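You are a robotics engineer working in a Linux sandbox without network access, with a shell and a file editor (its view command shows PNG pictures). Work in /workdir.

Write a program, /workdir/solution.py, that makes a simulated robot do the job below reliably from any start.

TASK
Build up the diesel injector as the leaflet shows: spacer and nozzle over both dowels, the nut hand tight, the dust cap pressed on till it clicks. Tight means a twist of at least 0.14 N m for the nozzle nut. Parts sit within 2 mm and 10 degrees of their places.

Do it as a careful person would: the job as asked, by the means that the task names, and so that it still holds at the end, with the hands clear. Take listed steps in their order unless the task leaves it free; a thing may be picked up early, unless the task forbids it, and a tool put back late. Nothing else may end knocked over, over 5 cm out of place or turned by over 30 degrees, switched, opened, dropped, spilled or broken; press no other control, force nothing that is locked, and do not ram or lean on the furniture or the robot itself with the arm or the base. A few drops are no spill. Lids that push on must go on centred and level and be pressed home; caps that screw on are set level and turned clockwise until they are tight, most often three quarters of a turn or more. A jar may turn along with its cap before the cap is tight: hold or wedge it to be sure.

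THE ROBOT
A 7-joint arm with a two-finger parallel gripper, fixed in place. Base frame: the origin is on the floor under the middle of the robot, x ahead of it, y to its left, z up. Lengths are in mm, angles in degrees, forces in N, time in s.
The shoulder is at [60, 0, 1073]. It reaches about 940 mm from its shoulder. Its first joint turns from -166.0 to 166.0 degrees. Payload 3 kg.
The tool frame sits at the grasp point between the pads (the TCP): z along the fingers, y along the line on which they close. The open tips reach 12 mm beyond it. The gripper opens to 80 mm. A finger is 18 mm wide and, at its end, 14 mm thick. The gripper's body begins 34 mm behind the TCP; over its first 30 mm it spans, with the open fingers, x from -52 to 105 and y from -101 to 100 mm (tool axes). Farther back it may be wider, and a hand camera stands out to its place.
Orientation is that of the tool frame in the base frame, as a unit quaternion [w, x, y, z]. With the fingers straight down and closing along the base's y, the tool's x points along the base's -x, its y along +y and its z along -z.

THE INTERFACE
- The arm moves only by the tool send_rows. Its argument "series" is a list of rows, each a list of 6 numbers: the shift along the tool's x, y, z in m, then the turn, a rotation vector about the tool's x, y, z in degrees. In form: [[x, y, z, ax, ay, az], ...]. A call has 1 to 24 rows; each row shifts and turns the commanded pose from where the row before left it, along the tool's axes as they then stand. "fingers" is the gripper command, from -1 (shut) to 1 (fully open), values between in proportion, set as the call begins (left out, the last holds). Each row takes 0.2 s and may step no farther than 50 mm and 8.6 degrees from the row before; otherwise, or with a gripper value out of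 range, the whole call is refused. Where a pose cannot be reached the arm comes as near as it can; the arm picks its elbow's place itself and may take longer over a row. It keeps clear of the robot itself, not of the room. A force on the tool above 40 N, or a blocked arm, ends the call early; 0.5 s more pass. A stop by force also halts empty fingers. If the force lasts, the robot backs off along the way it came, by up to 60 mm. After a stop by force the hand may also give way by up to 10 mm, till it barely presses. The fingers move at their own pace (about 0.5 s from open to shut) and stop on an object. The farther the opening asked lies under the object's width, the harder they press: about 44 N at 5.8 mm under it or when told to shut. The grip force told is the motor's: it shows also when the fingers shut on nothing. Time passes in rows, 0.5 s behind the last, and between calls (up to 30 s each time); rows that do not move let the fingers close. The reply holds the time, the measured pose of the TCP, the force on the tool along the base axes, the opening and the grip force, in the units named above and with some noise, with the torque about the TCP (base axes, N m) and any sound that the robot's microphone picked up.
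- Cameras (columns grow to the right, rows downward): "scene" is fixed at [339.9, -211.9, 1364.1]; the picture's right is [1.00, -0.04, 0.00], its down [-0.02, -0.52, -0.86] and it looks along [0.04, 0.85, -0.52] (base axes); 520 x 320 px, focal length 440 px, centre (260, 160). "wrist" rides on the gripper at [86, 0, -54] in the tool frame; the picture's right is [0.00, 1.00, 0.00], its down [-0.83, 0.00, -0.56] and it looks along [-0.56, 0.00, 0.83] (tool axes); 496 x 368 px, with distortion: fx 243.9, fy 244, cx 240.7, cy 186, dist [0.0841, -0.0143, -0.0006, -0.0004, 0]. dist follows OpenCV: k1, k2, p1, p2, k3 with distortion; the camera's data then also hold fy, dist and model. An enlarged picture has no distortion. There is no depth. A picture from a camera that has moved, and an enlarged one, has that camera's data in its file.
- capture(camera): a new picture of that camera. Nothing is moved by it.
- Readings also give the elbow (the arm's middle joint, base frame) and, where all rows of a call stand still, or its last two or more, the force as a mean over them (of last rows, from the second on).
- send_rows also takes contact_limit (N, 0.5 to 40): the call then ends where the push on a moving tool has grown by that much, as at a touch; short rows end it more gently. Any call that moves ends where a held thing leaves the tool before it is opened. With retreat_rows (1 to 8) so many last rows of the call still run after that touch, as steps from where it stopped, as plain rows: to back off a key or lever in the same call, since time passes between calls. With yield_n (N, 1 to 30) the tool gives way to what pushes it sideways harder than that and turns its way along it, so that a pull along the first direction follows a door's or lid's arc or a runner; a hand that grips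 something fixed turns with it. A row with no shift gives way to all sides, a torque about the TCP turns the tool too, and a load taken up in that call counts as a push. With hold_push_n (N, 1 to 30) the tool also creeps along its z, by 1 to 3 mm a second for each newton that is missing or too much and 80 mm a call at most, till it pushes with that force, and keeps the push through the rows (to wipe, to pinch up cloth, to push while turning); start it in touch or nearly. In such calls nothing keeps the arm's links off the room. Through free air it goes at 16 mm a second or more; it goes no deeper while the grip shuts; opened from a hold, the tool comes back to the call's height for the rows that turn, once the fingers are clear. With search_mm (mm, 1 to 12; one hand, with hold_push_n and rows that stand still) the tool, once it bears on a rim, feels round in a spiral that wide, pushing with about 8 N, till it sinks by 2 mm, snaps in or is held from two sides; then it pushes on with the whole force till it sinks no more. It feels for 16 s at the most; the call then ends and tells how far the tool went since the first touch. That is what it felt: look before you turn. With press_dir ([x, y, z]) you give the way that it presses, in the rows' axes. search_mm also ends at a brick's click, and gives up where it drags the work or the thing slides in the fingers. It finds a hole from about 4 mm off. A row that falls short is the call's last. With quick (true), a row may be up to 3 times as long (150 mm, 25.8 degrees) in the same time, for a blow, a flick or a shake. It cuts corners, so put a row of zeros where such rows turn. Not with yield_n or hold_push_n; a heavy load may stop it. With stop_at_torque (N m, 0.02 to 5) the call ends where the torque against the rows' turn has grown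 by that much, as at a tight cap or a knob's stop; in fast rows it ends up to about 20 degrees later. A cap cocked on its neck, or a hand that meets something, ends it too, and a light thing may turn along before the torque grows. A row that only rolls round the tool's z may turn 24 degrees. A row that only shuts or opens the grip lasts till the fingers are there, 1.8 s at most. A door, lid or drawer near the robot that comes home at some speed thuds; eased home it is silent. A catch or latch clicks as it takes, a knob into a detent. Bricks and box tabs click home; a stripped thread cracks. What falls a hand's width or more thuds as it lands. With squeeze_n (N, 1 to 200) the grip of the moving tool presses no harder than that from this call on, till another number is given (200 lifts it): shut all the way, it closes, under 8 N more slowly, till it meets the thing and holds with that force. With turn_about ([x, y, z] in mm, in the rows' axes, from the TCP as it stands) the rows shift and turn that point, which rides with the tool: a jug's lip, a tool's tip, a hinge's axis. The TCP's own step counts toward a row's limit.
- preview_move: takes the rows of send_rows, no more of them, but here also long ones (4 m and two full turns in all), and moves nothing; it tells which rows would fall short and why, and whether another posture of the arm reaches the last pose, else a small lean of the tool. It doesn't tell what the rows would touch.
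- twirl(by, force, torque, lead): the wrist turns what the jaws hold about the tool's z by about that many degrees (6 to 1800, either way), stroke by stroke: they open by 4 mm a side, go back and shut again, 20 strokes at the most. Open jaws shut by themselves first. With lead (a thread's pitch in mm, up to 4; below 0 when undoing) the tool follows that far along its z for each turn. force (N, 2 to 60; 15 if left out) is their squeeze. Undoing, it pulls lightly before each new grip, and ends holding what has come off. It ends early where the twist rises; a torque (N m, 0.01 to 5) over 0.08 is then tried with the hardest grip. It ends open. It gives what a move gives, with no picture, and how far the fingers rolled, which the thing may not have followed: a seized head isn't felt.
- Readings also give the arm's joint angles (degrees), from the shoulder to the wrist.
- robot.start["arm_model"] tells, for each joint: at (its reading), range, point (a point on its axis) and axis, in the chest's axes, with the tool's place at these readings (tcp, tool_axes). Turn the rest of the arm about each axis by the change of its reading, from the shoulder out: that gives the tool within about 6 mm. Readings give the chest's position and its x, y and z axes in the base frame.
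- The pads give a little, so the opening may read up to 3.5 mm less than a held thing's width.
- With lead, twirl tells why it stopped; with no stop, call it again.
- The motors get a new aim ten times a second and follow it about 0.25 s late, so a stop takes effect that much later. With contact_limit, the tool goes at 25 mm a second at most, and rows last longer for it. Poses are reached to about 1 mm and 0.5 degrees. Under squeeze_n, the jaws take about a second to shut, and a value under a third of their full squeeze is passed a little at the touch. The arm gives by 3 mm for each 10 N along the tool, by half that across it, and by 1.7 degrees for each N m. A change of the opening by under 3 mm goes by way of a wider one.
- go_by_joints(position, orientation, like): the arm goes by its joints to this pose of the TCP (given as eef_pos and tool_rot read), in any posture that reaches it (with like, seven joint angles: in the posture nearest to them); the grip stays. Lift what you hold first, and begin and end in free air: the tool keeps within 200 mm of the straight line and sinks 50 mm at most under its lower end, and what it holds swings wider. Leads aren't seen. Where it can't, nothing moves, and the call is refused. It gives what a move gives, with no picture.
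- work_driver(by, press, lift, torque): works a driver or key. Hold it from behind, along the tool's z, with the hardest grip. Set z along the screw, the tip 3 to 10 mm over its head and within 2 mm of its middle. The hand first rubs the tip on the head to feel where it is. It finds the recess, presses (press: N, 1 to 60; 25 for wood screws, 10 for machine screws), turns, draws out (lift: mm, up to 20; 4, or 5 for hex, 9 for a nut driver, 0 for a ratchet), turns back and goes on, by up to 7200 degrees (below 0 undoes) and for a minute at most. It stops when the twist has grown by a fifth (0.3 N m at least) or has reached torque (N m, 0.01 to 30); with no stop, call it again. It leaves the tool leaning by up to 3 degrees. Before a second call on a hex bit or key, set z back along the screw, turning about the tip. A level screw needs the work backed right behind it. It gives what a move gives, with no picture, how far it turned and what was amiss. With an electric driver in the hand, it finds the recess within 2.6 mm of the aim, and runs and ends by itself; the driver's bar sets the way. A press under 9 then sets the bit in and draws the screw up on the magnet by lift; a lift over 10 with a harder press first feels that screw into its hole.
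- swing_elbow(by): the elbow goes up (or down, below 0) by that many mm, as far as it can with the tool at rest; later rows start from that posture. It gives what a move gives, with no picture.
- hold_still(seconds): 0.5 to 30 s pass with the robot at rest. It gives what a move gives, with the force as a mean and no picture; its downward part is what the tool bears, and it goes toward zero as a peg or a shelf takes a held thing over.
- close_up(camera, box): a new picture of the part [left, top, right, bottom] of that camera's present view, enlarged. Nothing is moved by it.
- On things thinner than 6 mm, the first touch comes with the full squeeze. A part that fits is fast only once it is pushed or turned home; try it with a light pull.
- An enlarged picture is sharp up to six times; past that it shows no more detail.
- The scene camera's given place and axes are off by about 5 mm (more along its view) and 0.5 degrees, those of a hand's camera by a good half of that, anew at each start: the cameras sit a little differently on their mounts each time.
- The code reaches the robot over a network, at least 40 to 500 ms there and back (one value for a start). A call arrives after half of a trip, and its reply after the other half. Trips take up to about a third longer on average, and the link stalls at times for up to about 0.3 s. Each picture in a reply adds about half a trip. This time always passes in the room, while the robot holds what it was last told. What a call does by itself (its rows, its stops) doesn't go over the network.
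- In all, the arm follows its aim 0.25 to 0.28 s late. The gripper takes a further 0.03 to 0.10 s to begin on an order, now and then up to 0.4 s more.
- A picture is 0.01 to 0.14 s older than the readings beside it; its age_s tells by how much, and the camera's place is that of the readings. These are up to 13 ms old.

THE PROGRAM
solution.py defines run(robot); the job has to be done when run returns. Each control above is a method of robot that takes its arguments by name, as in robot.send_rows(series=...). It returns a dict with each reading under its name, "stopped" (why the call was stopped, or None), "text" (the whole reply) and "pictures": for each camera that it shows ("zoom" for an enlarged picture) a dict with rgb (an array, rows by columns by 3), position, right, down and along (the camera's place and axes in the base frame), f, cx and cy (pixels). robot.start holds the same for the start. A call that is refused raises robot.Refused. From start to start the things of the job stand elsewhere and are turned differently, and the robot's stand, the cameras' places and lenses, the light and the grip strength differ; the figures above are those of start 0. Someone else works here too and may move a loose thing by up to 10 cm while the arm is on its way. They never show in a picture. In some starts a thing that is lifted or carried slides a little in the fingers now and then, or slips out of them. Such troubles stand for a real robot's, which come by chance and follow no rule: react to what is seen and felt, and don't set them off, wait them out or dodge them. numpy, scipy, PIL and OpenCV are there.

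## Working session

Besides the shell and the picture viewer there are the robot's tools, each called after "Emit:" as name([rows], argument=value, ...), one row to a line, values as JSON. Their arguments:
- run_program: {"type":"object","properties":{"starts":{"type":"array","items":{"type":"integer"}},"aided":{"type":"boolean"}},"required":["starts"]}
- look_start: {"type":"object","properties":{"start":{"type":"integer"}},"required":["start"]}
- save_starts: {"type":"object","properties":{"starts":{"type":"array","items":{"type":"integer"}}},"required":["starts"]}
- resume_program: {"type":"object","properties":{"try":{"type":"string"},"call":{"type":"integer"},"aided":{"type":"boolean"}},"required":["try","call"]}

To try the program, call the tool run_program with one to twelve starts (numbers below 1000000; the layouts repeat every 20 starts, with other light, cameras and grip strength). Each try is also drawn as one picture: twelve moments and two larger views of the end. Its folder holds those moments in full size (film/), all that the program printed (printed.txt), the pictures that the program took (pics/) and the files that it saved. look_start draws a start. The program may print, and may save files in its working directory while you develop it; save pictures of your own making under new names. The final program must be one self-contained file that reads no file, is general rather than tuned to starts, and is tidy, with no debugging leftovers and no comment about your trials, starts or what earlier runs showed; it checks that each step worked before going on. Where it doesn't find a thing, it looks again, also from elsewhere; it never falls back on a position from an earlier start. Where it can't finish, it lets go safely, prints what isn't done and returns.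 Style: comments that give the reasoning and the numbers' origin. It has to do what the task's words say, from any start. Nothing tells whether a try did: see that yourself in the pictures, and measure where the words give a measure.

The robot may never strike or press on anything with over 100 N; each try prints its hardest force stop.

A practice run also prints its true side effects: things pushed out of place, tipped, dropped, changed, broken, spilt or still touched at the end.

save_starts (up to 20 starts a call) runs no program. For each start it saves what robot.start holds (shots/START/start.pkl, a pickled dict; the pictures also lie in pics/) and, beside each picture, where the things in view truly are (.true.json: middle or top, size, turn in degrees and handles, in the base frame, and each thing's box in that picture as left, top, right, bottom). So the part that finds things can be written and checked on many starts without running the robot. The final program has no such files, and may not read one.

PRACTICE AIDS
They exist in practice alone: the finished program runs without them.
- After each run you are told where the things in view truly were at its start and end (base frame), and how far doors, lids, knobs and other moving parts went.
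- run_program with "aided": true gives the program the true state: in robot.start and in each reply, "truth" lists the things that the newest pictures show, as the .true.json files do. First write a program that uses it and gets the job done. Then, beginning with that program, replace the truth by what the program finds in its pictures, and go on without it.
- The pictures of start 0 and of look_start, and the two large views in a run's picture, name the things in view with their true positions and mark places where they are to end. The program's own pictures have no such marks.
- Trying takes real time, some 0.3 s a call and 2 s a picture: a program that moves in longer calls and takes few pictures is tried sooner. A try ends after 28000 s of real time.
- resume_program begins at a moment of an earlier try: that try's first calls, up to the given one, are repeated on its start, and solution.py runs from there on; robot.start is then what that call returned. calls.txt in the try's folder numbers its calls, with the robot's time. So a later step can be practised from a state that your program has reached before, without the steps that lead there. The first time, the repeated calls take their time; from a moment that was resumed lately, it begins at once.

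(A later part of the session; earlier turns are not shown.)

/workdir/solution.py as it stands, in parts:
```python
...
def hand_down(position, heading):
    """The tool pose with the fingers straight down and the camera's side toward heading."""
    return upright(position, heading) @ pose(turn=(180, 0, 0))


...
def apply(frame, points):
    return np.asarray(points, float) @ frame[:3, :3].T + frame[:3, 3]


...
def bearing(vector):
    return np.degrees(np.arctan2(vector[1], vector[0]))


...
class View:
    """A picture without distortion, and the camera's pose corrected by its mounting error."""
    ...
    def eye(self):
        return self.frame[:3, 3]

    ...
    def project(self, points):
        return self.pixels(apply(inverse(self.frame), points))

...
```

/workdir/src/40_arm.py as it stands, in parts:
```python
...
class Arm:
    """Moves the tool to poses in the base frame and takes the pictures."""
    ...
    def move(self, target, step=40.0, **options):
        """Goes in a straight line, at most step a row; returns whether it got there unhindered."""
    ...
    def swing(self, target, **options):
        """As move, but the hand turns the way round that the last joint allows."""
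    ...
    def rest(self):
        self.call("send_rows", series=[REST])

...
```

```bash
cd /workdir && ls -la . src dev && cat src/10_geometry.py src/20_shapes.py
```

```text
.:
total 56
drwxr-xr-x  8 agent agent  4096 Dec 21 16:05 .
drwxr-xr-x 22 root  root   4096 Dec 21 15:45 ..
drwxr-xr-x  2 agent agent  4096 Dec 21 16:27 dev
drwxr-xr-x  2 agent agent  4096 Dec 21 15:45 pics
drwxr-xr-x 25 agent agent  4096 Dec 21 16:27 runs
drwxr-xr-x 22 agent agent  4096 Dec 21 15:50 shots
-rw-r--r--  1 agent agent 24150 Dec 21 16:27 solution.py
drwxr-xr-x  2 agent agent  4096 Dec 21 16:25 src
drwxr-xr-x  3 agent agent  4096 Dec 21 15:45 start0

dev:
total 10916
drwxr-xr-x 2 agent agent    4096 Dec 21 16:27 .
drwxr-xr-x 8 agent agent    4096 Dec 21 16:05 ..
-rw-r--r-- 1 agent agent    1134 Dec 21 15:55 ba0.py
-rw-r--r-- 1 agent agent    3581 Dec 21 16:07 exp1.py
-rw-r--r-- 1 agent agent    1024 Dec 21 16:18 exp2.py
-rw-r--r-- 1 agent agent    1924 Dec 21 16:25 exp3.py
-rw-r--r-- 1 agent agent     620 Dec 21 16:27 exp4.py
-rw-r--r-- 1 agent agent    2323 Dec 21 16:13 exph.py
-rw-r--r-- 1 agent agent    1890 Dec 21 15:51 lib0.py
-rw-r--r-- 1 agent agent  950564 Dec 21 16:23 m.png
-rw-r--r-- 1 agent agent 1042086 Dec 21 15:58 m2.png
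-rw-r--r-- 1 agent agent    1782 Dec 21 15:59 meas.py
-rw-r--r-- 1 agent agent    5581 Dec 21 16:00 meas2.py
-rw-r--r-- 1 agent agent     418 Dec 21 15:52 mont.py
-rw-r--r-- 1 agent agent     944 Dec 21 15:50 sheet.py
-rw-r--r-- 1 agent agent 2318218 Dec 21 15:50 sheet_scene0.png
-rw-r--r-- 1 agent agent 2257709 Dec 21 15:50 sheet_scene1.png
-rw-r--r-- 1 agent agent 2259615 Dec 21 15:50 sheet_wrist0.png
-rw-r--r-- 1 agent agent 2265473 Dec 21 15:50 sheet_wrist1.png
-rw-r--r-- 1 agent agent    1261 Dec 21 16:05 t1.py
-rw-r--r-- 1 agent agent    1290 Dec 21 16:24 t2.py
-rw-r--r-- 1 agent agent    1145 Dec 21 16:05 util.py

src:
total 44
drwxr-xr-x 2 agent agent 4096 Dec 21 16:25 .
drwxr-xr-x 8 agent agent 4096 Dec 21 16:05 ..
-rw-r--r-- 1 agent agent 1875 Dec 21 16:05 10_geometry.py
-rw-r--r-- 1 agent agent 5158 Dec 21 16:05 20_shapes.py
-rw-r--r-- 1 agent agent 8583 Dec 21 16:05 30_vision.py
-rw-r--r-- 1 agent agent 5750 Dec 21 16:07 40_arm.py
-rw-r--r-- 1 agent agent 2164 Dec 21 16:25 50_fixture.py
import cv2
import numpy as np
from scipy.ndimage import map_coordinates
from scipy.spatial.transform import Rotation

UP = np.array([0.0, 0.0, 1.0])


# ---------------------------------------------------------------- geometry
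# Lengths are in mm and angles in degrees. A pose is a 4 x 4 matrix.

def pose(position=(0, 0, 0), turn=(0, 0, 0)):
    """The pose with this position and this rotation vector."""
    result = np.eye(4)
    result[:3, :3] = Rotation.from_rotvec(np.radians(turn)).as_matrix()
    result[:3, 3] = position
    return result


def upright(position, yaw=0.0):
    return pose(position, (0, 0, yaw))


def hand_down(position, heading):
    """The tool pose with the fingers straight down and the camera's side toward heading."""
    return upright(position, heading) @ pose(turn=(180, 0, 0))


def moved(frame, shift=(0, 0, 0), turn=(0, 0, 0)):
    """The frame shifted, and turned about its own origin, along the base axes."""
    result = pose(frame[:3, 3] + shift, turn)
    result[:3, :3] = result[:3, :3] @ frame[:3, :3]
    return result


def apply(frame, points):
    return np.asarray(points, float) @ frame[:3, :3].T + frame[:3, 3]


def inverse(frame):
    return np.linalg.inv(frame)


def turn_of(matrix):
    return np.degrees(Rotation.from_matrix(matrix[:3, :3]).as_rotvec())


def bearing(vector):
    return np.degrees(np.arctan2(vector[1], vector[0]))


def yaw_of(frame):
    return bearing(frame[:3, 0])


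def tilt_of(frame):
    return np.degrees(np.arccos(np.clip(frame[2, 2], -1, 1)))


def toward(heading):
    return np.array([np.cos(np.radians(heading)), np.sin(np.radians(heading)), 0.0])


def wrap(angle, period=360.0):
    return (angle + period / 2) % period - period / 2


def length(vector):
    return np.linalg.norm(vector, axis=-1)


def unit(vector):
    return vector / np.maximum(length(vector), 1e-9)[..., None]


# ---------------------------------------------------------------- the parts

class Shape:
    """The edges that a turned part shows. Its z is its axis, its x the line of its holes.

    solids: (x of the axis, [(radius, z), ...]) for each body of revolution
    rings: (x of the middle, radius, z) for each sharp circular edge
    hexagon: (radius over the corners, lower z, upper z); its flats face along x
    period: the turn about z after which it looks the same
    """

    def __init__(self, solids, rings, hexagon=None, period=None):
        self.solids = [(x, np.array(profile, float)) for x, profile in solids]
        self.hexagon = hexagon
        self.period = period
        self.radius = max(abs(x) + profile[:, 0].max() for x, profile in self.solids)
        self.height = max(profile[-1, 1] for _, profile in self.solids)
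        self.sharp = [self._ring(*ring) for ring in rings]
        if hexagon:
            radius, low, high = hexagon
            corners = [radius * toward(30 + 60 * k) for k in range(7)]
            for a, b in zip(corners, corners[1:]):
                self.sharp += [self._line(a + low * UP, a + high * UP),
                               self._line(a + low * UP, b + low * UP),
                               self._line(a + high * UP, b + high * UP)]

    @staticmethod
    def _ring(x, radius, z):
        # A small hole gets half as many points as a rim: it alone tells the turn.
        count = 64 if radius > 3 else 32
        angle = (np.arange(count) + 0.5) * 2 * np.pi / count
        return (np.c_[x + radius * np.cos(angle), radius * np.sin(angle), np.full(count, z)],
                np.c_[-np.sin(angle), np.cos(angle), np.zeros(count)])

    @staticmethod
    def _line(a, b):
        count = max(3, int(length(b - a)))
        share = (np.arange(count)[:, None] + 0.5) / count
        return a + share * (b - a), np.tile(unit(b - a), (count, 1))

    def _outlines(self, eye):
        """The lines along which the cylinders and cones curve away from the eye."""
        for x, profile in self.solids:
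            axis = np.array([x, 0.0, 0.0])
            distance, heading = length((eye - axis)[:2]), bearing(eye - axis)
            for (r0, z0), (r1, z1) in zip(profile, profile[1:]):
                if z1 - z0 < 1.5:
                    continue
                cosine = (r0 + (r1 - r0) * (eye[2] - z0) / (z1 - z0)) / max(distance, 1e-6)
                if abs(cosine) < 1:
                    for side in (-1, 1):
                        out = toward(heading + side * np.degrees(np.arccos(cosine)))
                        yield self._line(axis + r0 * out + z0 * UP, axis + r1 * out + z1 * UP)

    def hides(self, points, eye):
        """Which points have the part between themselves and the eye."""
        way = points[:, None] + unit(eye - points)[:, None] * np.geomspace(0.3, 60, 30)[:, None]
        x, y, z = way[..., 0], way[..., 1], way[..., 2]
        inside = np.zeros(x.shape, bool)
        for middle, profile in self.solids:
            radius = np.interp(z, profile[:, 1], profile[:, 0], left=0, right=0)
            inside |= np.hypot(x - middle, y) < radius - 0.05
        if self.hexagon:
            radius, low, high = self.hexagon
            across = np.abs(way @ np.array([toward(a) for a in (0, 60, 120)]).T).max(-1)
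            inside |= (across < radius * np.sqrt(3) / 2 - 0.05) & (z > low) & (z < high)
        return inside.any(1)

    def edges(self, eye):
        """Points on the edges that the eye sees, and their directions, in the part's frame."""
        points, directions = map(np.vstack, zip(*self.sharp, *self._outlines(eye)))
        seen = ~self.hides(points, eye)
        return points[seen], directions[seen]


# All sizes were measured in enlarged pictures of the hand camera, to about 0.1 mm.
PITCH_RADIUS = 6.12     # from the axis to each dowel and each dowel hole
DOWEL_HEIGHT = 17.3


def dowel_holes(z):
    return [(side * PITCH_RADIUS, 1.62, z) for side in (-1, 1)]


# The injector body has its origin in the middle of its top face, the others in their foot.
BODY = Shape(
    solids=[(0, [(10.4, -11), (10.4, -1.15), (9.3, 0)])]
    + [(side * PITCH_RADIUS, [(1.25, 0), (1.25, 15.6), (0.1, DOWEL_HEIGHT)]) for side in (-1, 1)],
    rings=[(0, 10.4, -1.15), (0, 9.3, 0), (0, 1.97, 0)], period=180)
SPACER = Shape(
    solids=[(0, [(9, 0), (9, 9.5), (8.5, 10)])],
    rings=[(0, 9, 0.4), (0, 9, 9.5), (0, 8.5, 10)] + dowel_holes(10), period=180)
NOZZLE = Shape(
    solids=[(0, [(9, 0), (9, 10.5), (8.5, 11), (4.3, 11.01), (4.3, 34.1), (1.5, 37), (0.8, 37.6)])],
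    rings=[(0, 9, 0.4), (0, 9, 10.5), (0, 8.5, 11), (0, 4.3, 34.1)] + dowel_holes(11), period=180)
NUT = Shape(
    solids=[(0, [(13.4, 0), (13.4, 17.3), (11.8, 18.5), (11.8, 37.3), (11.2, 38), (8, 38.01),
                 (8, 44), (7, 45)])],
    rings=[(0, 13.4, 0.5), (0, 13.4, 17.3), (0, 12, 37.3), (0, 8, 44), (0, 7, 45), (0, 4.77, 45)],
    hexagon=(13.8, 18.7, 36.7), period=60)
CAP = Shape(
    solids=[(0, [(11.4, 0), (11.4, 1.8), (10.4, 2.2), (10.2, 24.8), (9.05, 26.4)])],
    rings=[(0, 11.4, 0), (0, 11.4, 1.8), (0, 10.4, 2.2), (0, 10.2, 24.8), (0, 9.05, 26.4)])
```

```bash
cd /workdir && cat src/30_vision.py src/40_arm.py src/50_fixture.py
```

```text
# ---------------------------------------------------------------- pictures

def stated_frame(picture):
    """The camera's pose as the robot states it: x to the right, y down, z along the view."""
    frame = pose(picture["position"])
    axes = np.array([picture["right"], picture["down"], picture["along"]], float).T
    frame[:3, :3] = Rotation.from_matrix(axes).as_matrix()
    return frame


class View:
    """A picture without distortion, and the camera's pose corrected by its mounting error."""

    def __init__(self, picture, mount_error=np.eye(4)):
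        self.rgb = np.asarray(picture["rgb"])
        self.stated = stated_frame(picture)
        self.frame = self.stated @ mount_error
        self.f = float(picture["f"])
        # Array indices count from the middle of the first pixel.
        self.centre = np.array([picture["cx"], picture["cy"]], float) - 0.5
        self.size = np.array(self.rgb.shape[1::-1])
        # The root evens out edges on the black nut and on bright steel.
        self.smooth = cv2.GaussianBlur(np.sqrt(self.rgb.astype(np.float32)), (0, 0), 1.0)
        gx, gy = (cv2.Sobel(self.smooth, -1, d, 1 - d, scale=1 / 8) for d in (1, 0))
        power = (gx * gx + gy * gy).sum(2)
        self.faint = max(0.06, 3 * np.sqrt(np.median(power)))    # weaker slopes are grain
        # Edge directions with their angle doubled, so that light-to-dark equals dark-to-light.
        doubled = np.dstack([(gx * gx - gy * gy).sum(2), (2 * gx * gy).sum(2)])
        self.field = doubled / (power + np.float32(self.faint ** 2))[..., None]

    @property
    def eye(self):
        return self.frame[:3, 3]

    def pixels(self, in_camera):
        return self.centre + self.f * in_camera[..., :2] / np.maximum(in_camera[..., 2:], 1e-3)

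    def project(self, points):
        return self.pixels(apply(inverse(self.frame), points))

    def shows(self, pixels, margin=0):
        return ((pixels >= margin) & (pixels <= self.size - 1 - margin)).all(-1)

    def on_plane(self, pixel, point, normal=UP):
        """Where the ray of a pixel meets the plane through point."""
        ray = self.frame[:3, :3] @ np.append((pixel - self.centre) / self.f, 1.0)
        return self.eye + ray * ((point - self.eye) @ normal) / (ray @ normal)

    def outline(self, shape, place):
        """The shape's visible edge points: in its frame, in the picture, and their normals."""
        points, directions = shape.edges(apply(inverse(place), self.eye))
        pixels = self.project(apply(place, points))
        along = unit(self.project(apply(place, points + 0.01 * directions)) - pixels)
        return points, pixels, along[:, ::-1] * [1, -1]

    def support(self, shape, place):
        """How well the picture bears out the shape at this place: 0 not at all, 1 at best."""
        _, pixels, normals = self.outline(shape, place)
        shown = self.shows(pixels)
        if shown.sum() < 0.4 * len(shown):
            return 0.0
        found = np.stack([map_coordinates(self.field[..., k], pixels[shown].T[::-1], order=1)
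                          for k in (0, 1)], 1)
        return float((found * doubled_angle(normals[shown])).sum(1).mean())

    def search(self, shape, guesses, reach, normal=UP, slack=0.35):
        """Slides each guess by up to reach over the picture; returns (match, pose), best first.

        The part stays on its plane with that normal. Edges may be off by about slack.
        """
        distance = length(guesses[0][:3, 3] - self.eye)
        per_mm = self.f / distance
        step = max(1, int(per_mm * slack / 1.5))
        field = cv2.GaussianBlur(self.field, (0, 0), max(0.6, per_mm * slack / 2))[::step, ::step]
        span = int(np.ceil(reach * per_mm / step))
        results = []
        for guess in guesses:
            _, pixels, normals = self.outline(shape, guess)
            cells = np.round(pixels / step).astype(int)
            low, high = cells.min(0), cells.max(0) + 1
            if (high - low > 3 * self.size / step).any():
                continue
            template = np.zeros((*(high - low)[::-1], 2), np.float32)
            np.add.at(template, tuple((cells - low).T[::-1]), doubled_angle(normals) / len(cells))
            offset = np.float32([[1, 0, span - low[0]], [0, 1, span - low[1]]])
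            window = cv2.warpAffine(field, offset, tuple(map(int, high - low + 2 * span)))
            _, match, _, best = cv2.minMaxLoc(cv2.matchTemplate(window, template, cv2.TM_CCORR))
            middle = apply(guess, shape.height / 2 * UP)
            pixel = self.project(middle) + (np.array(best) - span) * step
            results.append((match, moved(guess, self.on_plane(pixel, middle, normal) - middle)))
        return sorted(results, key=lambda result: -result[0])

    def edge_pairs(self, shape, place, reach):
        """Pairs the shape's edge points with the picture's edges up to reach pixels away."""
        points, pixels, normals = self.outline(shape, place)
        shown = self.shows(pixels, reach + 2)
        points, pixels, normals = points[shown], pixels[shown], normals[shown]
        steps = np.arange(-reach - 1, reach + 1.01, 0.25)
        path = pixels[:, None] + normals[:, None] * steps[:, None]
        colours = np.stack([map_coordinates(self.smooth[..., k], [path[..., 1], path[..., 0]],
                                            order=1) for k in range(3)], -1)
        slope, steps = length(colours[:, 8:] - colours[:, :-8]) / 2, steps[4:-4]
        peak = np.zeros(slope.shape, bool)
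        peak[:, 1:-1] = (slope[:, 1:-1] >= slope[:, :-2]) & (slope[:, 1:-1] > slope[:, 2:])
        # Among clear edges the nearest counts, not the strongest: chamfers make close pairs.
        clear = peak * slope ** 2 / (slope ** 2 + (2 * self.faint) ** 2)
        best = (clear * np.exp(-(steps / reach) ** 2)).argmax(1)
        weight = clear[np.arange(len(best)), best]
        return points, pixels + normals * steps[best][:, None], normals, weight


def doubled_angle(normals):
    x, y = normals.T
    return np.c_[x * x - y * y, 2 * x * y]


def fit(shape, views, guess, spread, mount_spread=None, reaches=(7, 5, 4, 3, 2.5, 2, 2)):
    """The pose near guess that lays the shape's edges on those of the pictures.

    spread: how far it may be off: three shifts along the base axes and three turns about them.
    With mount_spread the camera's place on its mount is fitted too, and the views are corrected.
    """
    spread = np.maximum(np.r_[spread, mount_spread or []], 1e-3)
    frames = [view.frame for view in views]

    def unpack(x):
        slip = pose(x[6:9], x[9:]) if mount_spread else np.eye(4)
        return moved(guess, x[:3], x[3:6]), [frame @ slip for frame in frames]

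    def misses(x, pairs):
        place, cameras = unpack(x)
        return np.concatenate([
            ((view.pixels(apply(inverse(camera) @ place, points)) - found) * normals).sum(1)
            for view, camera, (points, found, normals, _) in zip(views, cameras, pairs)])

    x = np.zeros(len(spread))
    place = guess
    for reach in reaches:
        pairs = [view.edge_pairs(shape, place, reach) for view in views]
        clarity = np.concatenate([pair[3] for pair in pairs])
        start = misses(x, pairs)
        slopes = np.stack([(misses(x + nudge, pairs) - start) / 1e-3
                           for nudge in 1e-3 * np.eye(len(x))], 1)
        change = np.zeros(len(x))
        for _ in range(6):
            # Neighbouring points err together, so each counts as if it were 2 pixels off.
            weight = clarity / (1 + ((start + slopes @ change) / (reach / 3)) ** 2) / 2 ** 2
            change = -np.linalg.solve(slopes.T * weight @ slopes + np.diag(spread ** -2),
                                      slopes.T * weight @ start + x / spread ** 2)
        x += change
        place, cameras = unpack(x)
        for view, camera in zip(views, cameras):
            view.frame = camera
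    return place


def turns_of(shape, place, step=10):
    """The place with the part turned about its axis in every way that looks different."""
    return [place @ pose(turn=(0, 0, yaw)) for yaw in np.arange(0, shape.period or step, step)]


def locate(shape, view, guesses, reach, spread, normal=UP, tries=3):
    """The best fit that grows out of the guesses, as (support, pose)."""
    places = [fit(shape, [view], place, spread)
              for _, place in view.search(shape, guesses, reach, normal)[:tries]]
    return max(((view.support(shape, place), place) for place in places),
               key=lambda result: result[0], default=(0.0, guesses[0]))


# ---------------------------------------------------------------- the arm

ROWS_PER_CALL = 24
REST = [0.0] * 6
FULL_OPENING = 80.0


def wrist_turn(tool):
    """How far the camera's side is turned from facing the robot.

    The last joint allows about -119 to 209, so the wrap lies in the middle of the gap.
    """
    return wrap(yaw_of(tool) - bearing(tool[:3, 3]) - 180 - 45) + 45


class Arm:
    """Moves the tool to poses in the base frame and takes the pictures."""

    def __init__(self, robot):
        self.robot = robot
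        self.state = robot.start
        self.aim = self.pose          # rows count from the commanded pose, which isn't reported
        self.mount_error = np.eye(4)
        self.mounts = [inverse(self.pose) @ stated_frame(robot.start["pictures"]["wrist"])]
        self.heard = ""

    @property
    def pose(self):
        w, x, y, z = self.state["tool_rot"]
        result = pose(self.state["eef_pos"])
        result[:3, :3] = Rotation.from_quat([x, y, z, w]).as_matrix()
        return result

    @property
    def opening(self):
        return self.state["grip_width"]

    @property
    def force(self):
        return np.array(self.state["contact_force"], float)

    @property
    def mount(self):
        """The stated pose of the hand camera on the tool; the median removes the rounding."""
        return pose(np.median([m[:3, 3] for m in self.mounts], 0),
                    np.median([turn_of(inverse(self.mounts[0]) @ m) for m in self.mounts], 0)
                    @ self.mounts[0][:3, :3].T) @ pose(turn=turn_of(self.mounts[0]))

    def call(self, control, **arguments):
        """Runs a control; returns whether it ran to its end."""
        self.state = getattr(self.robot, control)(**arguments)
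        self.heard += str(self.state.get("sound") or "")
        return not self.state["stopped"]

    def move(self, target, step=40.0, **options):
        """Goes in a straight line, at most step a row; returns whether it got there unhindered."""
        start = self.aim
        shift = target[:3, 3] - start[:3, 3]
        turn = turn_of(inverse(start) @ target)
        row_turn = 20 if length(turn[:2]) < 0.01 and length(shift) < 0.01 else 8
        count = max(1, int(np.ceil(max(length(shift) / step, length(turn) / row_turn))))
        rows = [[*((start @ pose(turn=turn * k / count))[:3, :3].T @ shift / count / 1000),
                 *(turn / count)] for k in range(count)]
        rows = np.array(rows).tolist()
        for first in range(0, count, ROWS_PER_CALL):
            if not self.call("send_rows", series=rows[first:first + ROWS_PER_CALL], **options):
                # A stop leaves the commanded pose on the line, as far along as the tool got.
                share = np.clip((self.pose - start)[:3, 3] @ shift / max(shift @ shift, 1e-9), 0, 1)
                self.aim = moved(start, share * shift) @ pose(turn=share * turn)
                if length((self.aim - self.pose)[:3, 3]) > 3 or length(turn) > 2:
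                    self.aim = self.pose
                return False
        self.aim = target
        if length((self.pose - target)[:3, 3]) > 4:
            self.aim = self.pose
            return False
        return True

    def shift(self, by, **options):
        return self.move(moved(self.aim, by), **options)

    def swing(self, target, **options):
        """As move, but the hand turns the way round that the last joint allows."""
        turn = (wrist_turn(target) - wrist_turn(self.aim)
                + wrap(bearing(target[:3, 3]) - bearing(self.aim[:3, 3])))
        if abs(turn) > 150:
            halfway = moved(self.aim, (target - self.aim)[:3, 3] / 2, (0, 0, turn / 2))
            if not self.move(halfway, **options):
                return False
        return self.move(target, **options)

    def rest(self):
        self.call("send_rows", series=[REST])

    def settle(self, target, within, tries=12):
        """Corrects the aim until the tool is truly within that distance of target, sideways.

        Each joint sticks and then slips by about 0.1 degrees, 1 mm at the tool, so a small
        correction may do nothing or too much. Half corrections are repeated till one lands.
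        """
        self.move(target)
        for _ in range(tries):
            miss = (target - self.pose)[:3, 3]
            if length(miss[:2]) <= within:
                break
            self.shift(0.5 * miss * [1, 1, 0.5])
        # The offset that has built up is what it takes to be at target: keep it from here on.
        self.aim = target

    def set_fingers(self, opening, **options):
        self.call("send_rows", series=[REST], fingers=2 * opening / FULL_OPENING - 1, **options)

    def look(self, point, width):
        """An enlarged picture of the hand camera that is about width across at point."""
        stated = self.robot.start["pictures"]["wrist"]
        x, y, z = apply(inverse(self.pose @ self.mount @ self.mount_error), point)
        radial = 1 + stated["dist"][0] * (x * x + y * y) / z ** 2
        size = np.array(stated["rgb"].shape[1::-1], float)
        middle = np.array([stated["cx"], stated["cy"]]) + stated["f"] * radial * np.array([x, y]) / z
        half = size / 2 * np.clip(stated["f"] * width / z / size[0], 1 / 6, 1)
        middle = np.clip(middle, half, size - half)
        box = np.round(np.r_[middle - half, middle + half]).astype(int).tolist()
        picture = self.robot.close_up(camera="wrist", box=box)["pictures"]["zoom"]
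        view = View(picture, self.mount_error)
        self.mounts.append(inverse(self.pose) @ view.stated)
        return view

    def tool_in(self, view):
        """The tool's pose at the moment of a picture."""
        return view.stated @ inverse(self.mount)


# ---------------------------------------------------------------- the fixture

BENCH_GUESS = 740.0     # the usual bench height; the true one follows from the fixture
FACE_HEIGHT = 105.7     # the injector body's top face above the bench


def blue_fixture(view):
    """Roughly where the blue fixture stands on the bench, or None."""
    rgb = cv2.GaussianBlur(view.rgb.astype(np.float32), (0, 0), 1)
    blue = (rgb[..., 2] - rgb[..., 0]) / (rgb[..., 2] + rgb[..., 0] + 10)
    # Most of the room is grey, so the median is the camera's colour cast. The paint is 0.2 above.
    mask = (blue - np.median(blue) > 0.12).astype(np.uint8)
    mask = cv2.morphologyEx(mask, cv2.MORPH_CLOSE, np.ones((5, 5)))
    count, labels, stats, middles = cv2.connectedComponentsWithStats(mask)
    grey, found = rgb.mean(2), []
    for k in range(1, count):
        point = view.on_plane(middles[k], (BENCH_GUESS + 25) * UP)
        area = stats[k, cv2.CC_STAT_AREA] * (length(point - view.eye) / view.f) ** 2
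        if not (3000 < area < 25000 and length(point[:2]) < 1000):    # it shows about 10000 mm2
            continue
        blob = (labels == k).astype(np.uint8)
        around = cv2.dilate(blob, np.ones((11, 11))) > cv2.dilate(blob, np.ones((5, 5)))
        # Its likenesses on the leaflet lie on paper over twice as bright as the blue.
        if np.percentile(grey[around], 75) < 1.6 * np.median(grey[blob > 0]):
            found.append((area, point))
    return max(found, key=lambda entry: entry[0])[1] if found else None


def mount_error_from(views, places):
    """The mounting error that makes the places seen from several sides agree, and that place."""
    seen = [apply(inverse(view.frame), place[:3, 3]) for view, place in zip(views, places)]
    rows = [np.c_[np.eye(3), -view.stated[:3, :3]] for view in views]
    sides = [apply(view.stated, point) for view, point in zip(views, seen)]
    # The last three equations lean weakly toward no error at all.
    x = np.linalg.lstsq(np.vstack(rows + [np.c_[np.zeros((3, 3)), 0.05 * np.eye(3)]]),
                        np.concatenate(sides + [np.zeros(3)]), rcond=None)[0]
    return pose(x[3:]), x[:3]
```

```bash
cd /workdir && cat dev/util.py dev/exp3.py dev/exph.py dev/mont.py; ls runs; ls runs/012_start0 runs/012_start0/pics; cat shots/0/pics/*scene.true.json | head -c 3000
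```

```text
import sys,json,glob,pickle,os,re
from PIL import Image
for f in sorted(glob.glob('/workdir/src/[1-8]*.py')): exec(compile(open(f).read(),f,'exec'))
np.set_printoptions(suppress=True,precision=2,linewidth=160)
def load(f):
    c={k:np.array(v) if isinstance(v,list) else v for k,v in json.load(open(f[:-4]+'.json')).items()}
    c['rgb']=np.array(Image.open(f).convert('RGB')); return c
def overlay(view,shape,place,txt='',im=None,col=(0,255,0)):
    if im is None: im=(255*(view.rgb/255.)**.7).astype(np.uint8)
    for u in view.outline(shape,place)[1]:
        if abs(u).max()<2000: cv2.circle(im,(int(u[0]*16),int(u[1]*16)),12,col,-1,cv2.LINE_AA,4)
    cv2.putText(im,txt,(3,14),0,.5,(255,255,0),1,cv2.LINE_AA); return im
def sheet(ims,cols=4,out='/workdir/dev/m.png',scale=1):
    h=max(i.shape[0] for i in ims); w=max(i.shape[1] for i in ims)
    M=np.zeros((h*((len(ims)+cols-1)//cols),w*cols,3),np.uint8)
    for k,i in enumerate(ims): M[k//cols*h:][:i.shape[0],k%cols*w:][:,:i.shape[1]]=i if i.ndim==3 else i[...,None]
    if scale!=1: M=cv2.resize(M,None,fx=scale,fy=scale,interpolation=cv2.INTER_AREA)
    Image.fromarray(M).save(out)
def run(robot):
    np.set_printoptions(suppress=True,precision=2)
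    arm=Arm(robot); log=[]
    F=blue_fixture(View(robot.start['pictures']['scene'])); print('F',F)
    az=bearing(F); F[2]=BENCH_GUESS+FACE_HEIGHT
    arm.shift([0,0,max(0,1060-arm.aim[2,3])])
    arm.swing(hand_down(F+[0,0,200]-60*toward(az),az+180))
    arm.move(hand_down(F+[0,0,90],az+180))
    v=arm.look(F+[0,0,5],110)
    guesses=[g for dz in(-5,0,5) for g in turns_of(BODY,upright(F+[0,0,dz]))]
    s,p=locate(BODY,v,guesses,30,[3,3,5,0,0,5]); print('first',s,p[:3,3],yaw_of(p))
    out=az+wrap(yaw_of(p)+90-az,180)
    views=[];places=[]
    for turn,h,lean in [(0,45,0),(-40,45,0),(0,50,25),(40,45,0),(150,45,0)]:
        t=hand_down(p[:3,3]+[0,0,h],out+180+turn)@pose(turn=(0,lean,0))
        arm.swing(t); arm.rest()
        v=arm.look(p[:3,3]+[0,0,5],45)
        yaw=yaw_of(p)
        s,q=locate(BODY,v,[moved(p,unit(v.eye-p[:3,3])*d) for d in(-4,0,4)],12,[4,4,4,0,0,2]); print('cal',s,q[:3,3],yaw_of(q))
        views.append(v); places.append(q)
    E,P=mount_error_from(views,places); print(E[:3,3],P)
    for v in views: v.frame=v.stated@E
    body=fit(BODY,views,upright(P,np.median([yaw_of(p)+wrap(yaw_of(q)-yaw_of(p),180) for q in places])),[2,2,2,0,0,2],[2,2,2,.3,.3,.3])
    arm.mount_error=inverse(views[0].stated)@views[0].frame
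    print('RESULT',body[:3,3],yaw_of(body),arm.mount_error[:3,3],turn_of(arm.mount_error),[round(v.support(BODY,body),2) for v in views],arm.mount[:3,3])
    B=body[:3,3].copy(); B[2]=740
    arm.shift([0,0,60]); arm.swing(hand_down(B+[0,0,220]-60*toward(out),out+180))
    arm.move(hand_down(B+[0,0,360]-120*toward(out),out+180)); arm.rest()
    robot.close_up(camera='wrist',box=[0,0,496,368])
    for box in ([0,0,256,190],[240,0,496,190],[0,120,256,310],[240,120,496,310]):
        robot.close_up(camera='wrist',box=box)
    pickle.dump((body,arm.mount_error,out),open('cal.pkl','wb'))
import pickle
def st(arm,tag):
    s=arm.state; print(tag,s['time_s'],s['eef_pos'],'F',s['contact_force'],'T',s['torque'],'w',s['grip_width'],s['grasp_force'],'|',s['stopped'],'|',[l for l in s['text'].split('\n') if l.split(':')[0] not in ('time_s','eef_pos','tool_rot','contact_force','torque','grip_width','grasp_force','joint angles','elbow','chest position','chest axes',"joints allow a turn about the tool's z of")],[k for k in s if k not in('stopped', 'text', 'time_s', 'eef_pos', 'tool_rot', 'contact_force', 'torque', 'grip_width', 'grasp_force', 'joint angles', 'elbow', "joints allow a turn about the tool's z of", 'chest position', 'chest axes', 'truth', 'pictures')])
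def tr(arm,name):
    r=arm.robot.capture(camera='scene'); print('TRUTH',[t for t in r['truth'] if name in t['name']])
def pick(arm,T,name,shape,heading,gz,opening):
    P=np.array(T[name]['centre']); P[2]=T[name]['foot_top_z'][0]
    arm.move(moved(arm.aim,[0,0,945-arm.aim[2,3]]))
    arm.swing(hand_down([P[0],P[1],945],heading),fingers=opening/40-1)
    arm.move(hand_down(P+[0,0,gz+50],heading))
    v=arm.look(P+UP*shape.height/2,70)
    s,place=locate(shape,v,turns_of(shape,upright(P)),10,[3,3,2,0,0,5]); print(name,s,place[:3,3],yaw_of(place))
    tgt=hand_down(place[:3,3]+[0,0,gz],heading)
    arm.move(moved(tgt,[0,0,10])); arm.move(tgt,contact_limit=6); st(arm,'down')
    arm.set_fingers(0); st(arm,'grip')
    held=inverse(arm.pose)@place
    arm.move(moved(arm.aim,[0,0,945-arm.aim[2,3]]))
    return held
def inhand(arm,shape,held):
    v=arm.look(apply(arm.pose@held,UP*shape.height/2),max(35,shape.height*1.7))
    tool=arm.tool_in(v)
    s,place=locate(shape,v,[moved(tool@held,[0,0,dz]) for dz in(0,-2,2)],5,[3,3,3,3,3,5])
    new=inverse(tool)@place; print('inhand',s,held[:3,3],new[:3,3],turn_of(inverse(held)@new)); return new
def target(arm,held,seat,period):
    c=[seat@pose(turn=(0,0,a))@inverse(held) for a in np.arange(0,360,period)]
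    return min(c,key=lambda t:abs(wrist_turn(t)))
def resume(robot):
    np.set_printoptions(suppress=True,precision=2)
    r=robot.capture(camera='wrist'); robot.start['pictures']=r['pictures']
    arm=Arm(robot); arm.mount_error=pose([2.01,0.22,-6.53],[-0.08,-0.2,0.25])
    return arm,{t['name']:t for t in robot.capture(camera='scene')['truth']}
body=upright([519.24,477.66,845.7],-45.4)
import sys,numpy as np
from PIL import Image,ImageDraw
out=sys.argv[1]; cols=int(sys.argv[2]); fs=sys.argv[3:]
ims=[Image.open(f).convert('RGB') for f in fs]
w=max(i.width for i in ims);h=max(i.height for i in ims)
M=Image.new('RGB',(w*cols,h*((len(ims)+cols-1)//cols)))
for k,i in enumerate(ims):
    ImageDraw.Draw(i).text((3,3),fs[k].split('/')[-1],fill=(255,255,0))
    M.paste(i,(k%cols*w,k//cols*h))
M.save(out)
002_start1
003_start0
004_start0
005_start0
006_start0
007_start0
008_start0
009_start0
010_start0
011_start0
012_start0
012_start1
012_start2
012_start3
012_start4
012_start5
012_start6
012_start7
012_start8
012_start9
013_start2
013_start6
013_start7
runs/012_start0:
cal.pkl
calls.txt
film
film.png
pics
printed.txt
solution.py

runs/012_start0/pics:
000_scene.json
000_scene.png
000_wrist.json
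000_wrist.png
004_zoom.json
004_zoom.png
008_zoom.json
008_zoom.png
011_zoom.json
011_zoom.png
015_zoom.json
015_zoom.png
018_zoom.json
018_zoom.png
022_zoom.json
022_zoom.png
028_zoom.json
028_zoom.png
029_zoom.json
029_zoom.png
030_zoom.json
030_zoom.png
031_zoom.json
031_zoom.png
032_zoom.json
032_zoom.png
{"time_s": 0.0, "things": [{"name": "spacer disc", "centre": [447.0, 406.0, 745.0], "size": [18.0, 18.0, 10.0], "yaw": 110.0, "tilt": 0, "foot_top_z": [740.0, 750.0], "box": [301, 259, 310, 269]}, {"name": "injector nozzle", "centre": [506.0, 624.0, 759.0], "size": [18.0, 18.0, 37.0], "yaw": -77.0, "tilt": 0, "foot_top_z": [740.0, 777.0], "box": [315, 184, 323, 200]}, {"name": "nozzle nut", "centre": [387.0, 477.0, 762.0], "size": [27.0, 28.0, 45.0], "yaw": -130.0, "tilt": 0, "foot_top_z": [740.0, 785.0], "box": [265, 222, 279, 246]}, {"name": "red dust cap", "centre": [637.0, 489.0, 753.0], "size": [22.0, 21.0, 26.0], "yaw": 179.0, "tilt": 0, "foot_top_z": [740.0, 766.0], "box": [385, 222, 397, 238]}]}
```

```bash
cd /workdir && python3 dev/mont.py dev/m.png 3 runs/012_start0/pics/000_scene.png runs/012_start0/pics/028_zoom.png runs/012_start0/pics/029_zoom.png runs/012_start0/pics/030_zoom.png runs/012_start0/pics/031_zoom.png runs/012_start0/pics/032_zoom.png runs/012_start0/pics/004_zoom.png runs/012_start0/pics/008_zoom.png runs/012_start0/pics/015_zoom.png; cat runs/012_start0/pics/028_zoom.json; cat runs/012_start0/calls.txt | tail -20; cat runs/012_start0/printed.txt
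```

```text
{"position": [434.2, 291.7, 1154.1], "right": [-0.9107, 0.4129, -0.0007], "down": [0.3408, 0.7527, 0.5632], "along": [0.2331, 0.5127, -0.8262], "f": 254.4, "cx": 244.4, "cy": 186.0, "age_s": 0.08}9 11.2 s send_rows
10 11.3 s close_up
11 13.4 s send_rows
12 14.3 s send_rows
13 14.4 s close_up
14 16.6 s send_rows
15 17.4 s send_rows
16 17.6 s close_up
17 19.8 s send_rows
18 20.6 s send_rows
19 20.7 s close_up
20 22.5 s send_rows
21 26.9 s send_rows
22 28.4 s send_rows
23 29.2 s send_rows
24 29.3 s close_up
25 29.5 s close_up
26 29.6 s close_up
27 29.9 s close_up
28 30.0 s close_up
F [526.86 463.31 765.  ]
first 0.7130517664319043 [522.31 477.99 840.46] 155.52418102061952
cal 0.5635322694609501 [521.87 479.87 840.17] 155.66913145179916
cal 0.6058004694710253 [522.71 477.48 840.54] 157.28075925336006
cal 0.5722307745347746 [520.83 477.43 839.57] 155.3263449824706
cal 0.5851224281430758 [519.91 480.8  840.58] 156.01561566879482
cal 0.5179583874852048 [515.86 476.62 840.22] 156.0681673387358
[ 1.4   0.3  -6.13] [519.29 477.39 845.62]
RESULT [519.32 477.41 845.59] 157.77484303138326 [ 1.59 -0.12 -5.91] [-0.19 -0.11 -0.11] [0.54, 0.61, 0.59, 0.58, 0.53] [ 86.24   0.17 -54.21]
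```

View /workdir/dev/m.png

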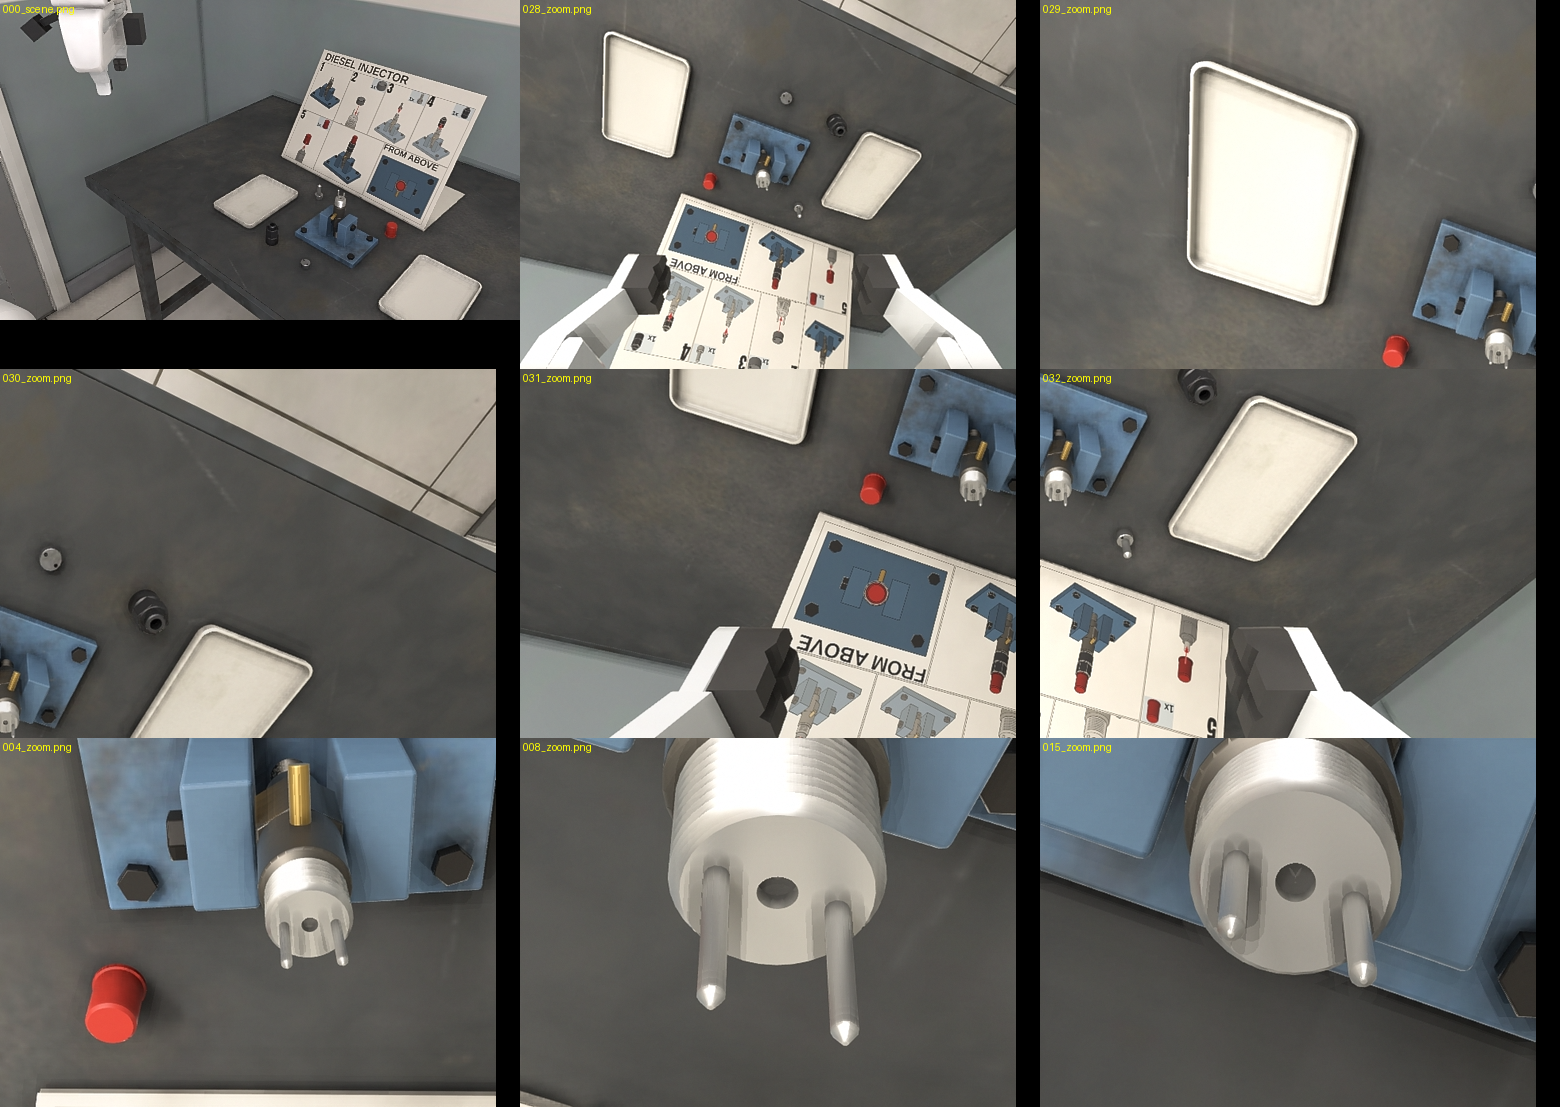

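```bash
cd /workdir && sed -i 's/self.state.get("sound")/self.state.get("heard")/' src/40_arm.py && cat > dev/exp5.py <<'EOF'
def run(robot):
    arm=Arm(robot)
    S=View(robot.start['pictures']['scene'])
    P=S.eye+S.frame[:3,2]*520+[0,0,-70]
    print(P, robot.start['arm_model'])
    az=bearing(S.frame[:3,2])
    def shot():
        arm.rest()
        c=S.project(apply(arm.pose,[15,0,-75]))
        box=np.round([c[0]-162,c[1]-100,c[0]+162,c[1]+100]).astype(int).tolist()
        robot.close_up(camera='scene',box=box); print(arm.state['eef_pos'],arm.state['tool_rot'],arm.state['joint angles'])
    # tool z along the picture's down, so that the outline is seen square on
    R=S.frame[:3,:3]
    for k,(x,op) in enumerate([(-R[:,0],36),(-R[:,2],36),(-R[:,2],80)]):
        T=np.eye(4); z=R[:,1]; T[:3,:3]=np.c_[x,np.cross(z,x),z]; T[:3,3]=P
        print(arm.move(T,fingers=op/40-1)); shot()
    arm.swing(hand_down(P,az+180+90),fingers=-.1); shot()
    arm.swing(hand_down(P,az+180)); shot()
EOF
cat src/[1-8]*.py dev/exp5.py > solution.py
```

```text
(no output)
```

Emit:
run_program(starts=[0])

```text
start 0: the program ran to its end; ended at 15 s after 15 calls; force stops 0; side effects: none; picture: runs/014_start0/film.png
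truly, at the start (base frame, mm): spacer disc middle [447.0, 406.0, 745.0], turned 110.0 degrees; injector nozzle middle [506.0, 624.0, 759.0], turned -77.0 degrees; nozzle nut middle [387.0, 477.0, 762.0], turned -130.0 degrees; red dust cap middle [637.0, 489.0, 753.0], turned 179.0 degrees
truly, at the end (base frame, mm): spacer disc middle [447.0, 406.0, 745.0], turned 110.0 degrees; injector nozzle middle [506.0, 624.0, 759.0], turned -77.0 degrees; nozzle nut middle [387.0, 477.0, 762.0], turned -130.0 degrees; red dust cap middle [637.0, 489.0, 753.0], turned 179.0 degrees; white nut tray middle [658.0, 318.0, 746.0], turned -45.0 degrees
[ 359.60547039  232.42844267 1024.68595161] {'at': [77.48, -23.69, 0.8, 134.55, 0.34, 69.15, 78.08], 'range': [[-164.0, 164.0], [-99.0, 99.0], [-164.0, 164.0], [6.0, 174.0], [-164.0, 164.0], [-33.0, 179.0], [-209.0, 119.0]], 'point': [[60.0, 0.0, 0.0], [60.0, 0.0, 0.0], [32.5, -123.9, 289.4], [47.7, -49.9, 322.5], [127.3, 330.0, 262.9], [127.3, 330.0, 262.9], [145.5, 416.1, 155.8]], 'axis': [[0.0, 0.0, 1.0], [-0.9762, 0.2168, 0.0], [-0.0871, -0.3922, 0.9157], [-0.9789, 0.2043, -0.0056], [0.1928, 0.9143, -0.3561], [-0.9785, 0.2063, 0.0], [0.0, -0.0002, -1.0]], 'slides': [False, False, False, False, False, False, False], 'tcp': [145.5, 416.1, 55.8], 'tool_axes': [[-1.0, -0.0002, 0.0], [-0.0002, 1.0, -0.0002], [0.0, -0.0002, -1.0]]}
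True
[358.8, 233.0, 1023.7] [-0.005, 0.02, 0.963, -0.268] [59.3, -11.8, -11.4, 137.5, -21.6, 80.1, 59.9]
True
[359.4, 232.8, 1024.6] [-0.194, -0.666, 0.696, -0.186] [67.7, -12.1, -19.4, 137.1, -22.9, 81.0, -28.9]
True
[359.4, 232.8, 1024.6] [-0.194, -0.666, 0.696, -0.186] [67.7, -12.1, -19.4, 137.1, -22.9, 81.0, -28.9]
[360.5, 232.4, 1025.1] [-0.001, 1.0, -0.02, 0.0] [81.4, -35.4, -42.6, 151.5, -27.1, 59.0, -118.4]
[360.4, 232.7, 1024.6] [0.001, -0.691, 0.722, -0.001] [63.8, -29.1, -25.8, 152.4, -15.0, 55.1, -37.9]
```

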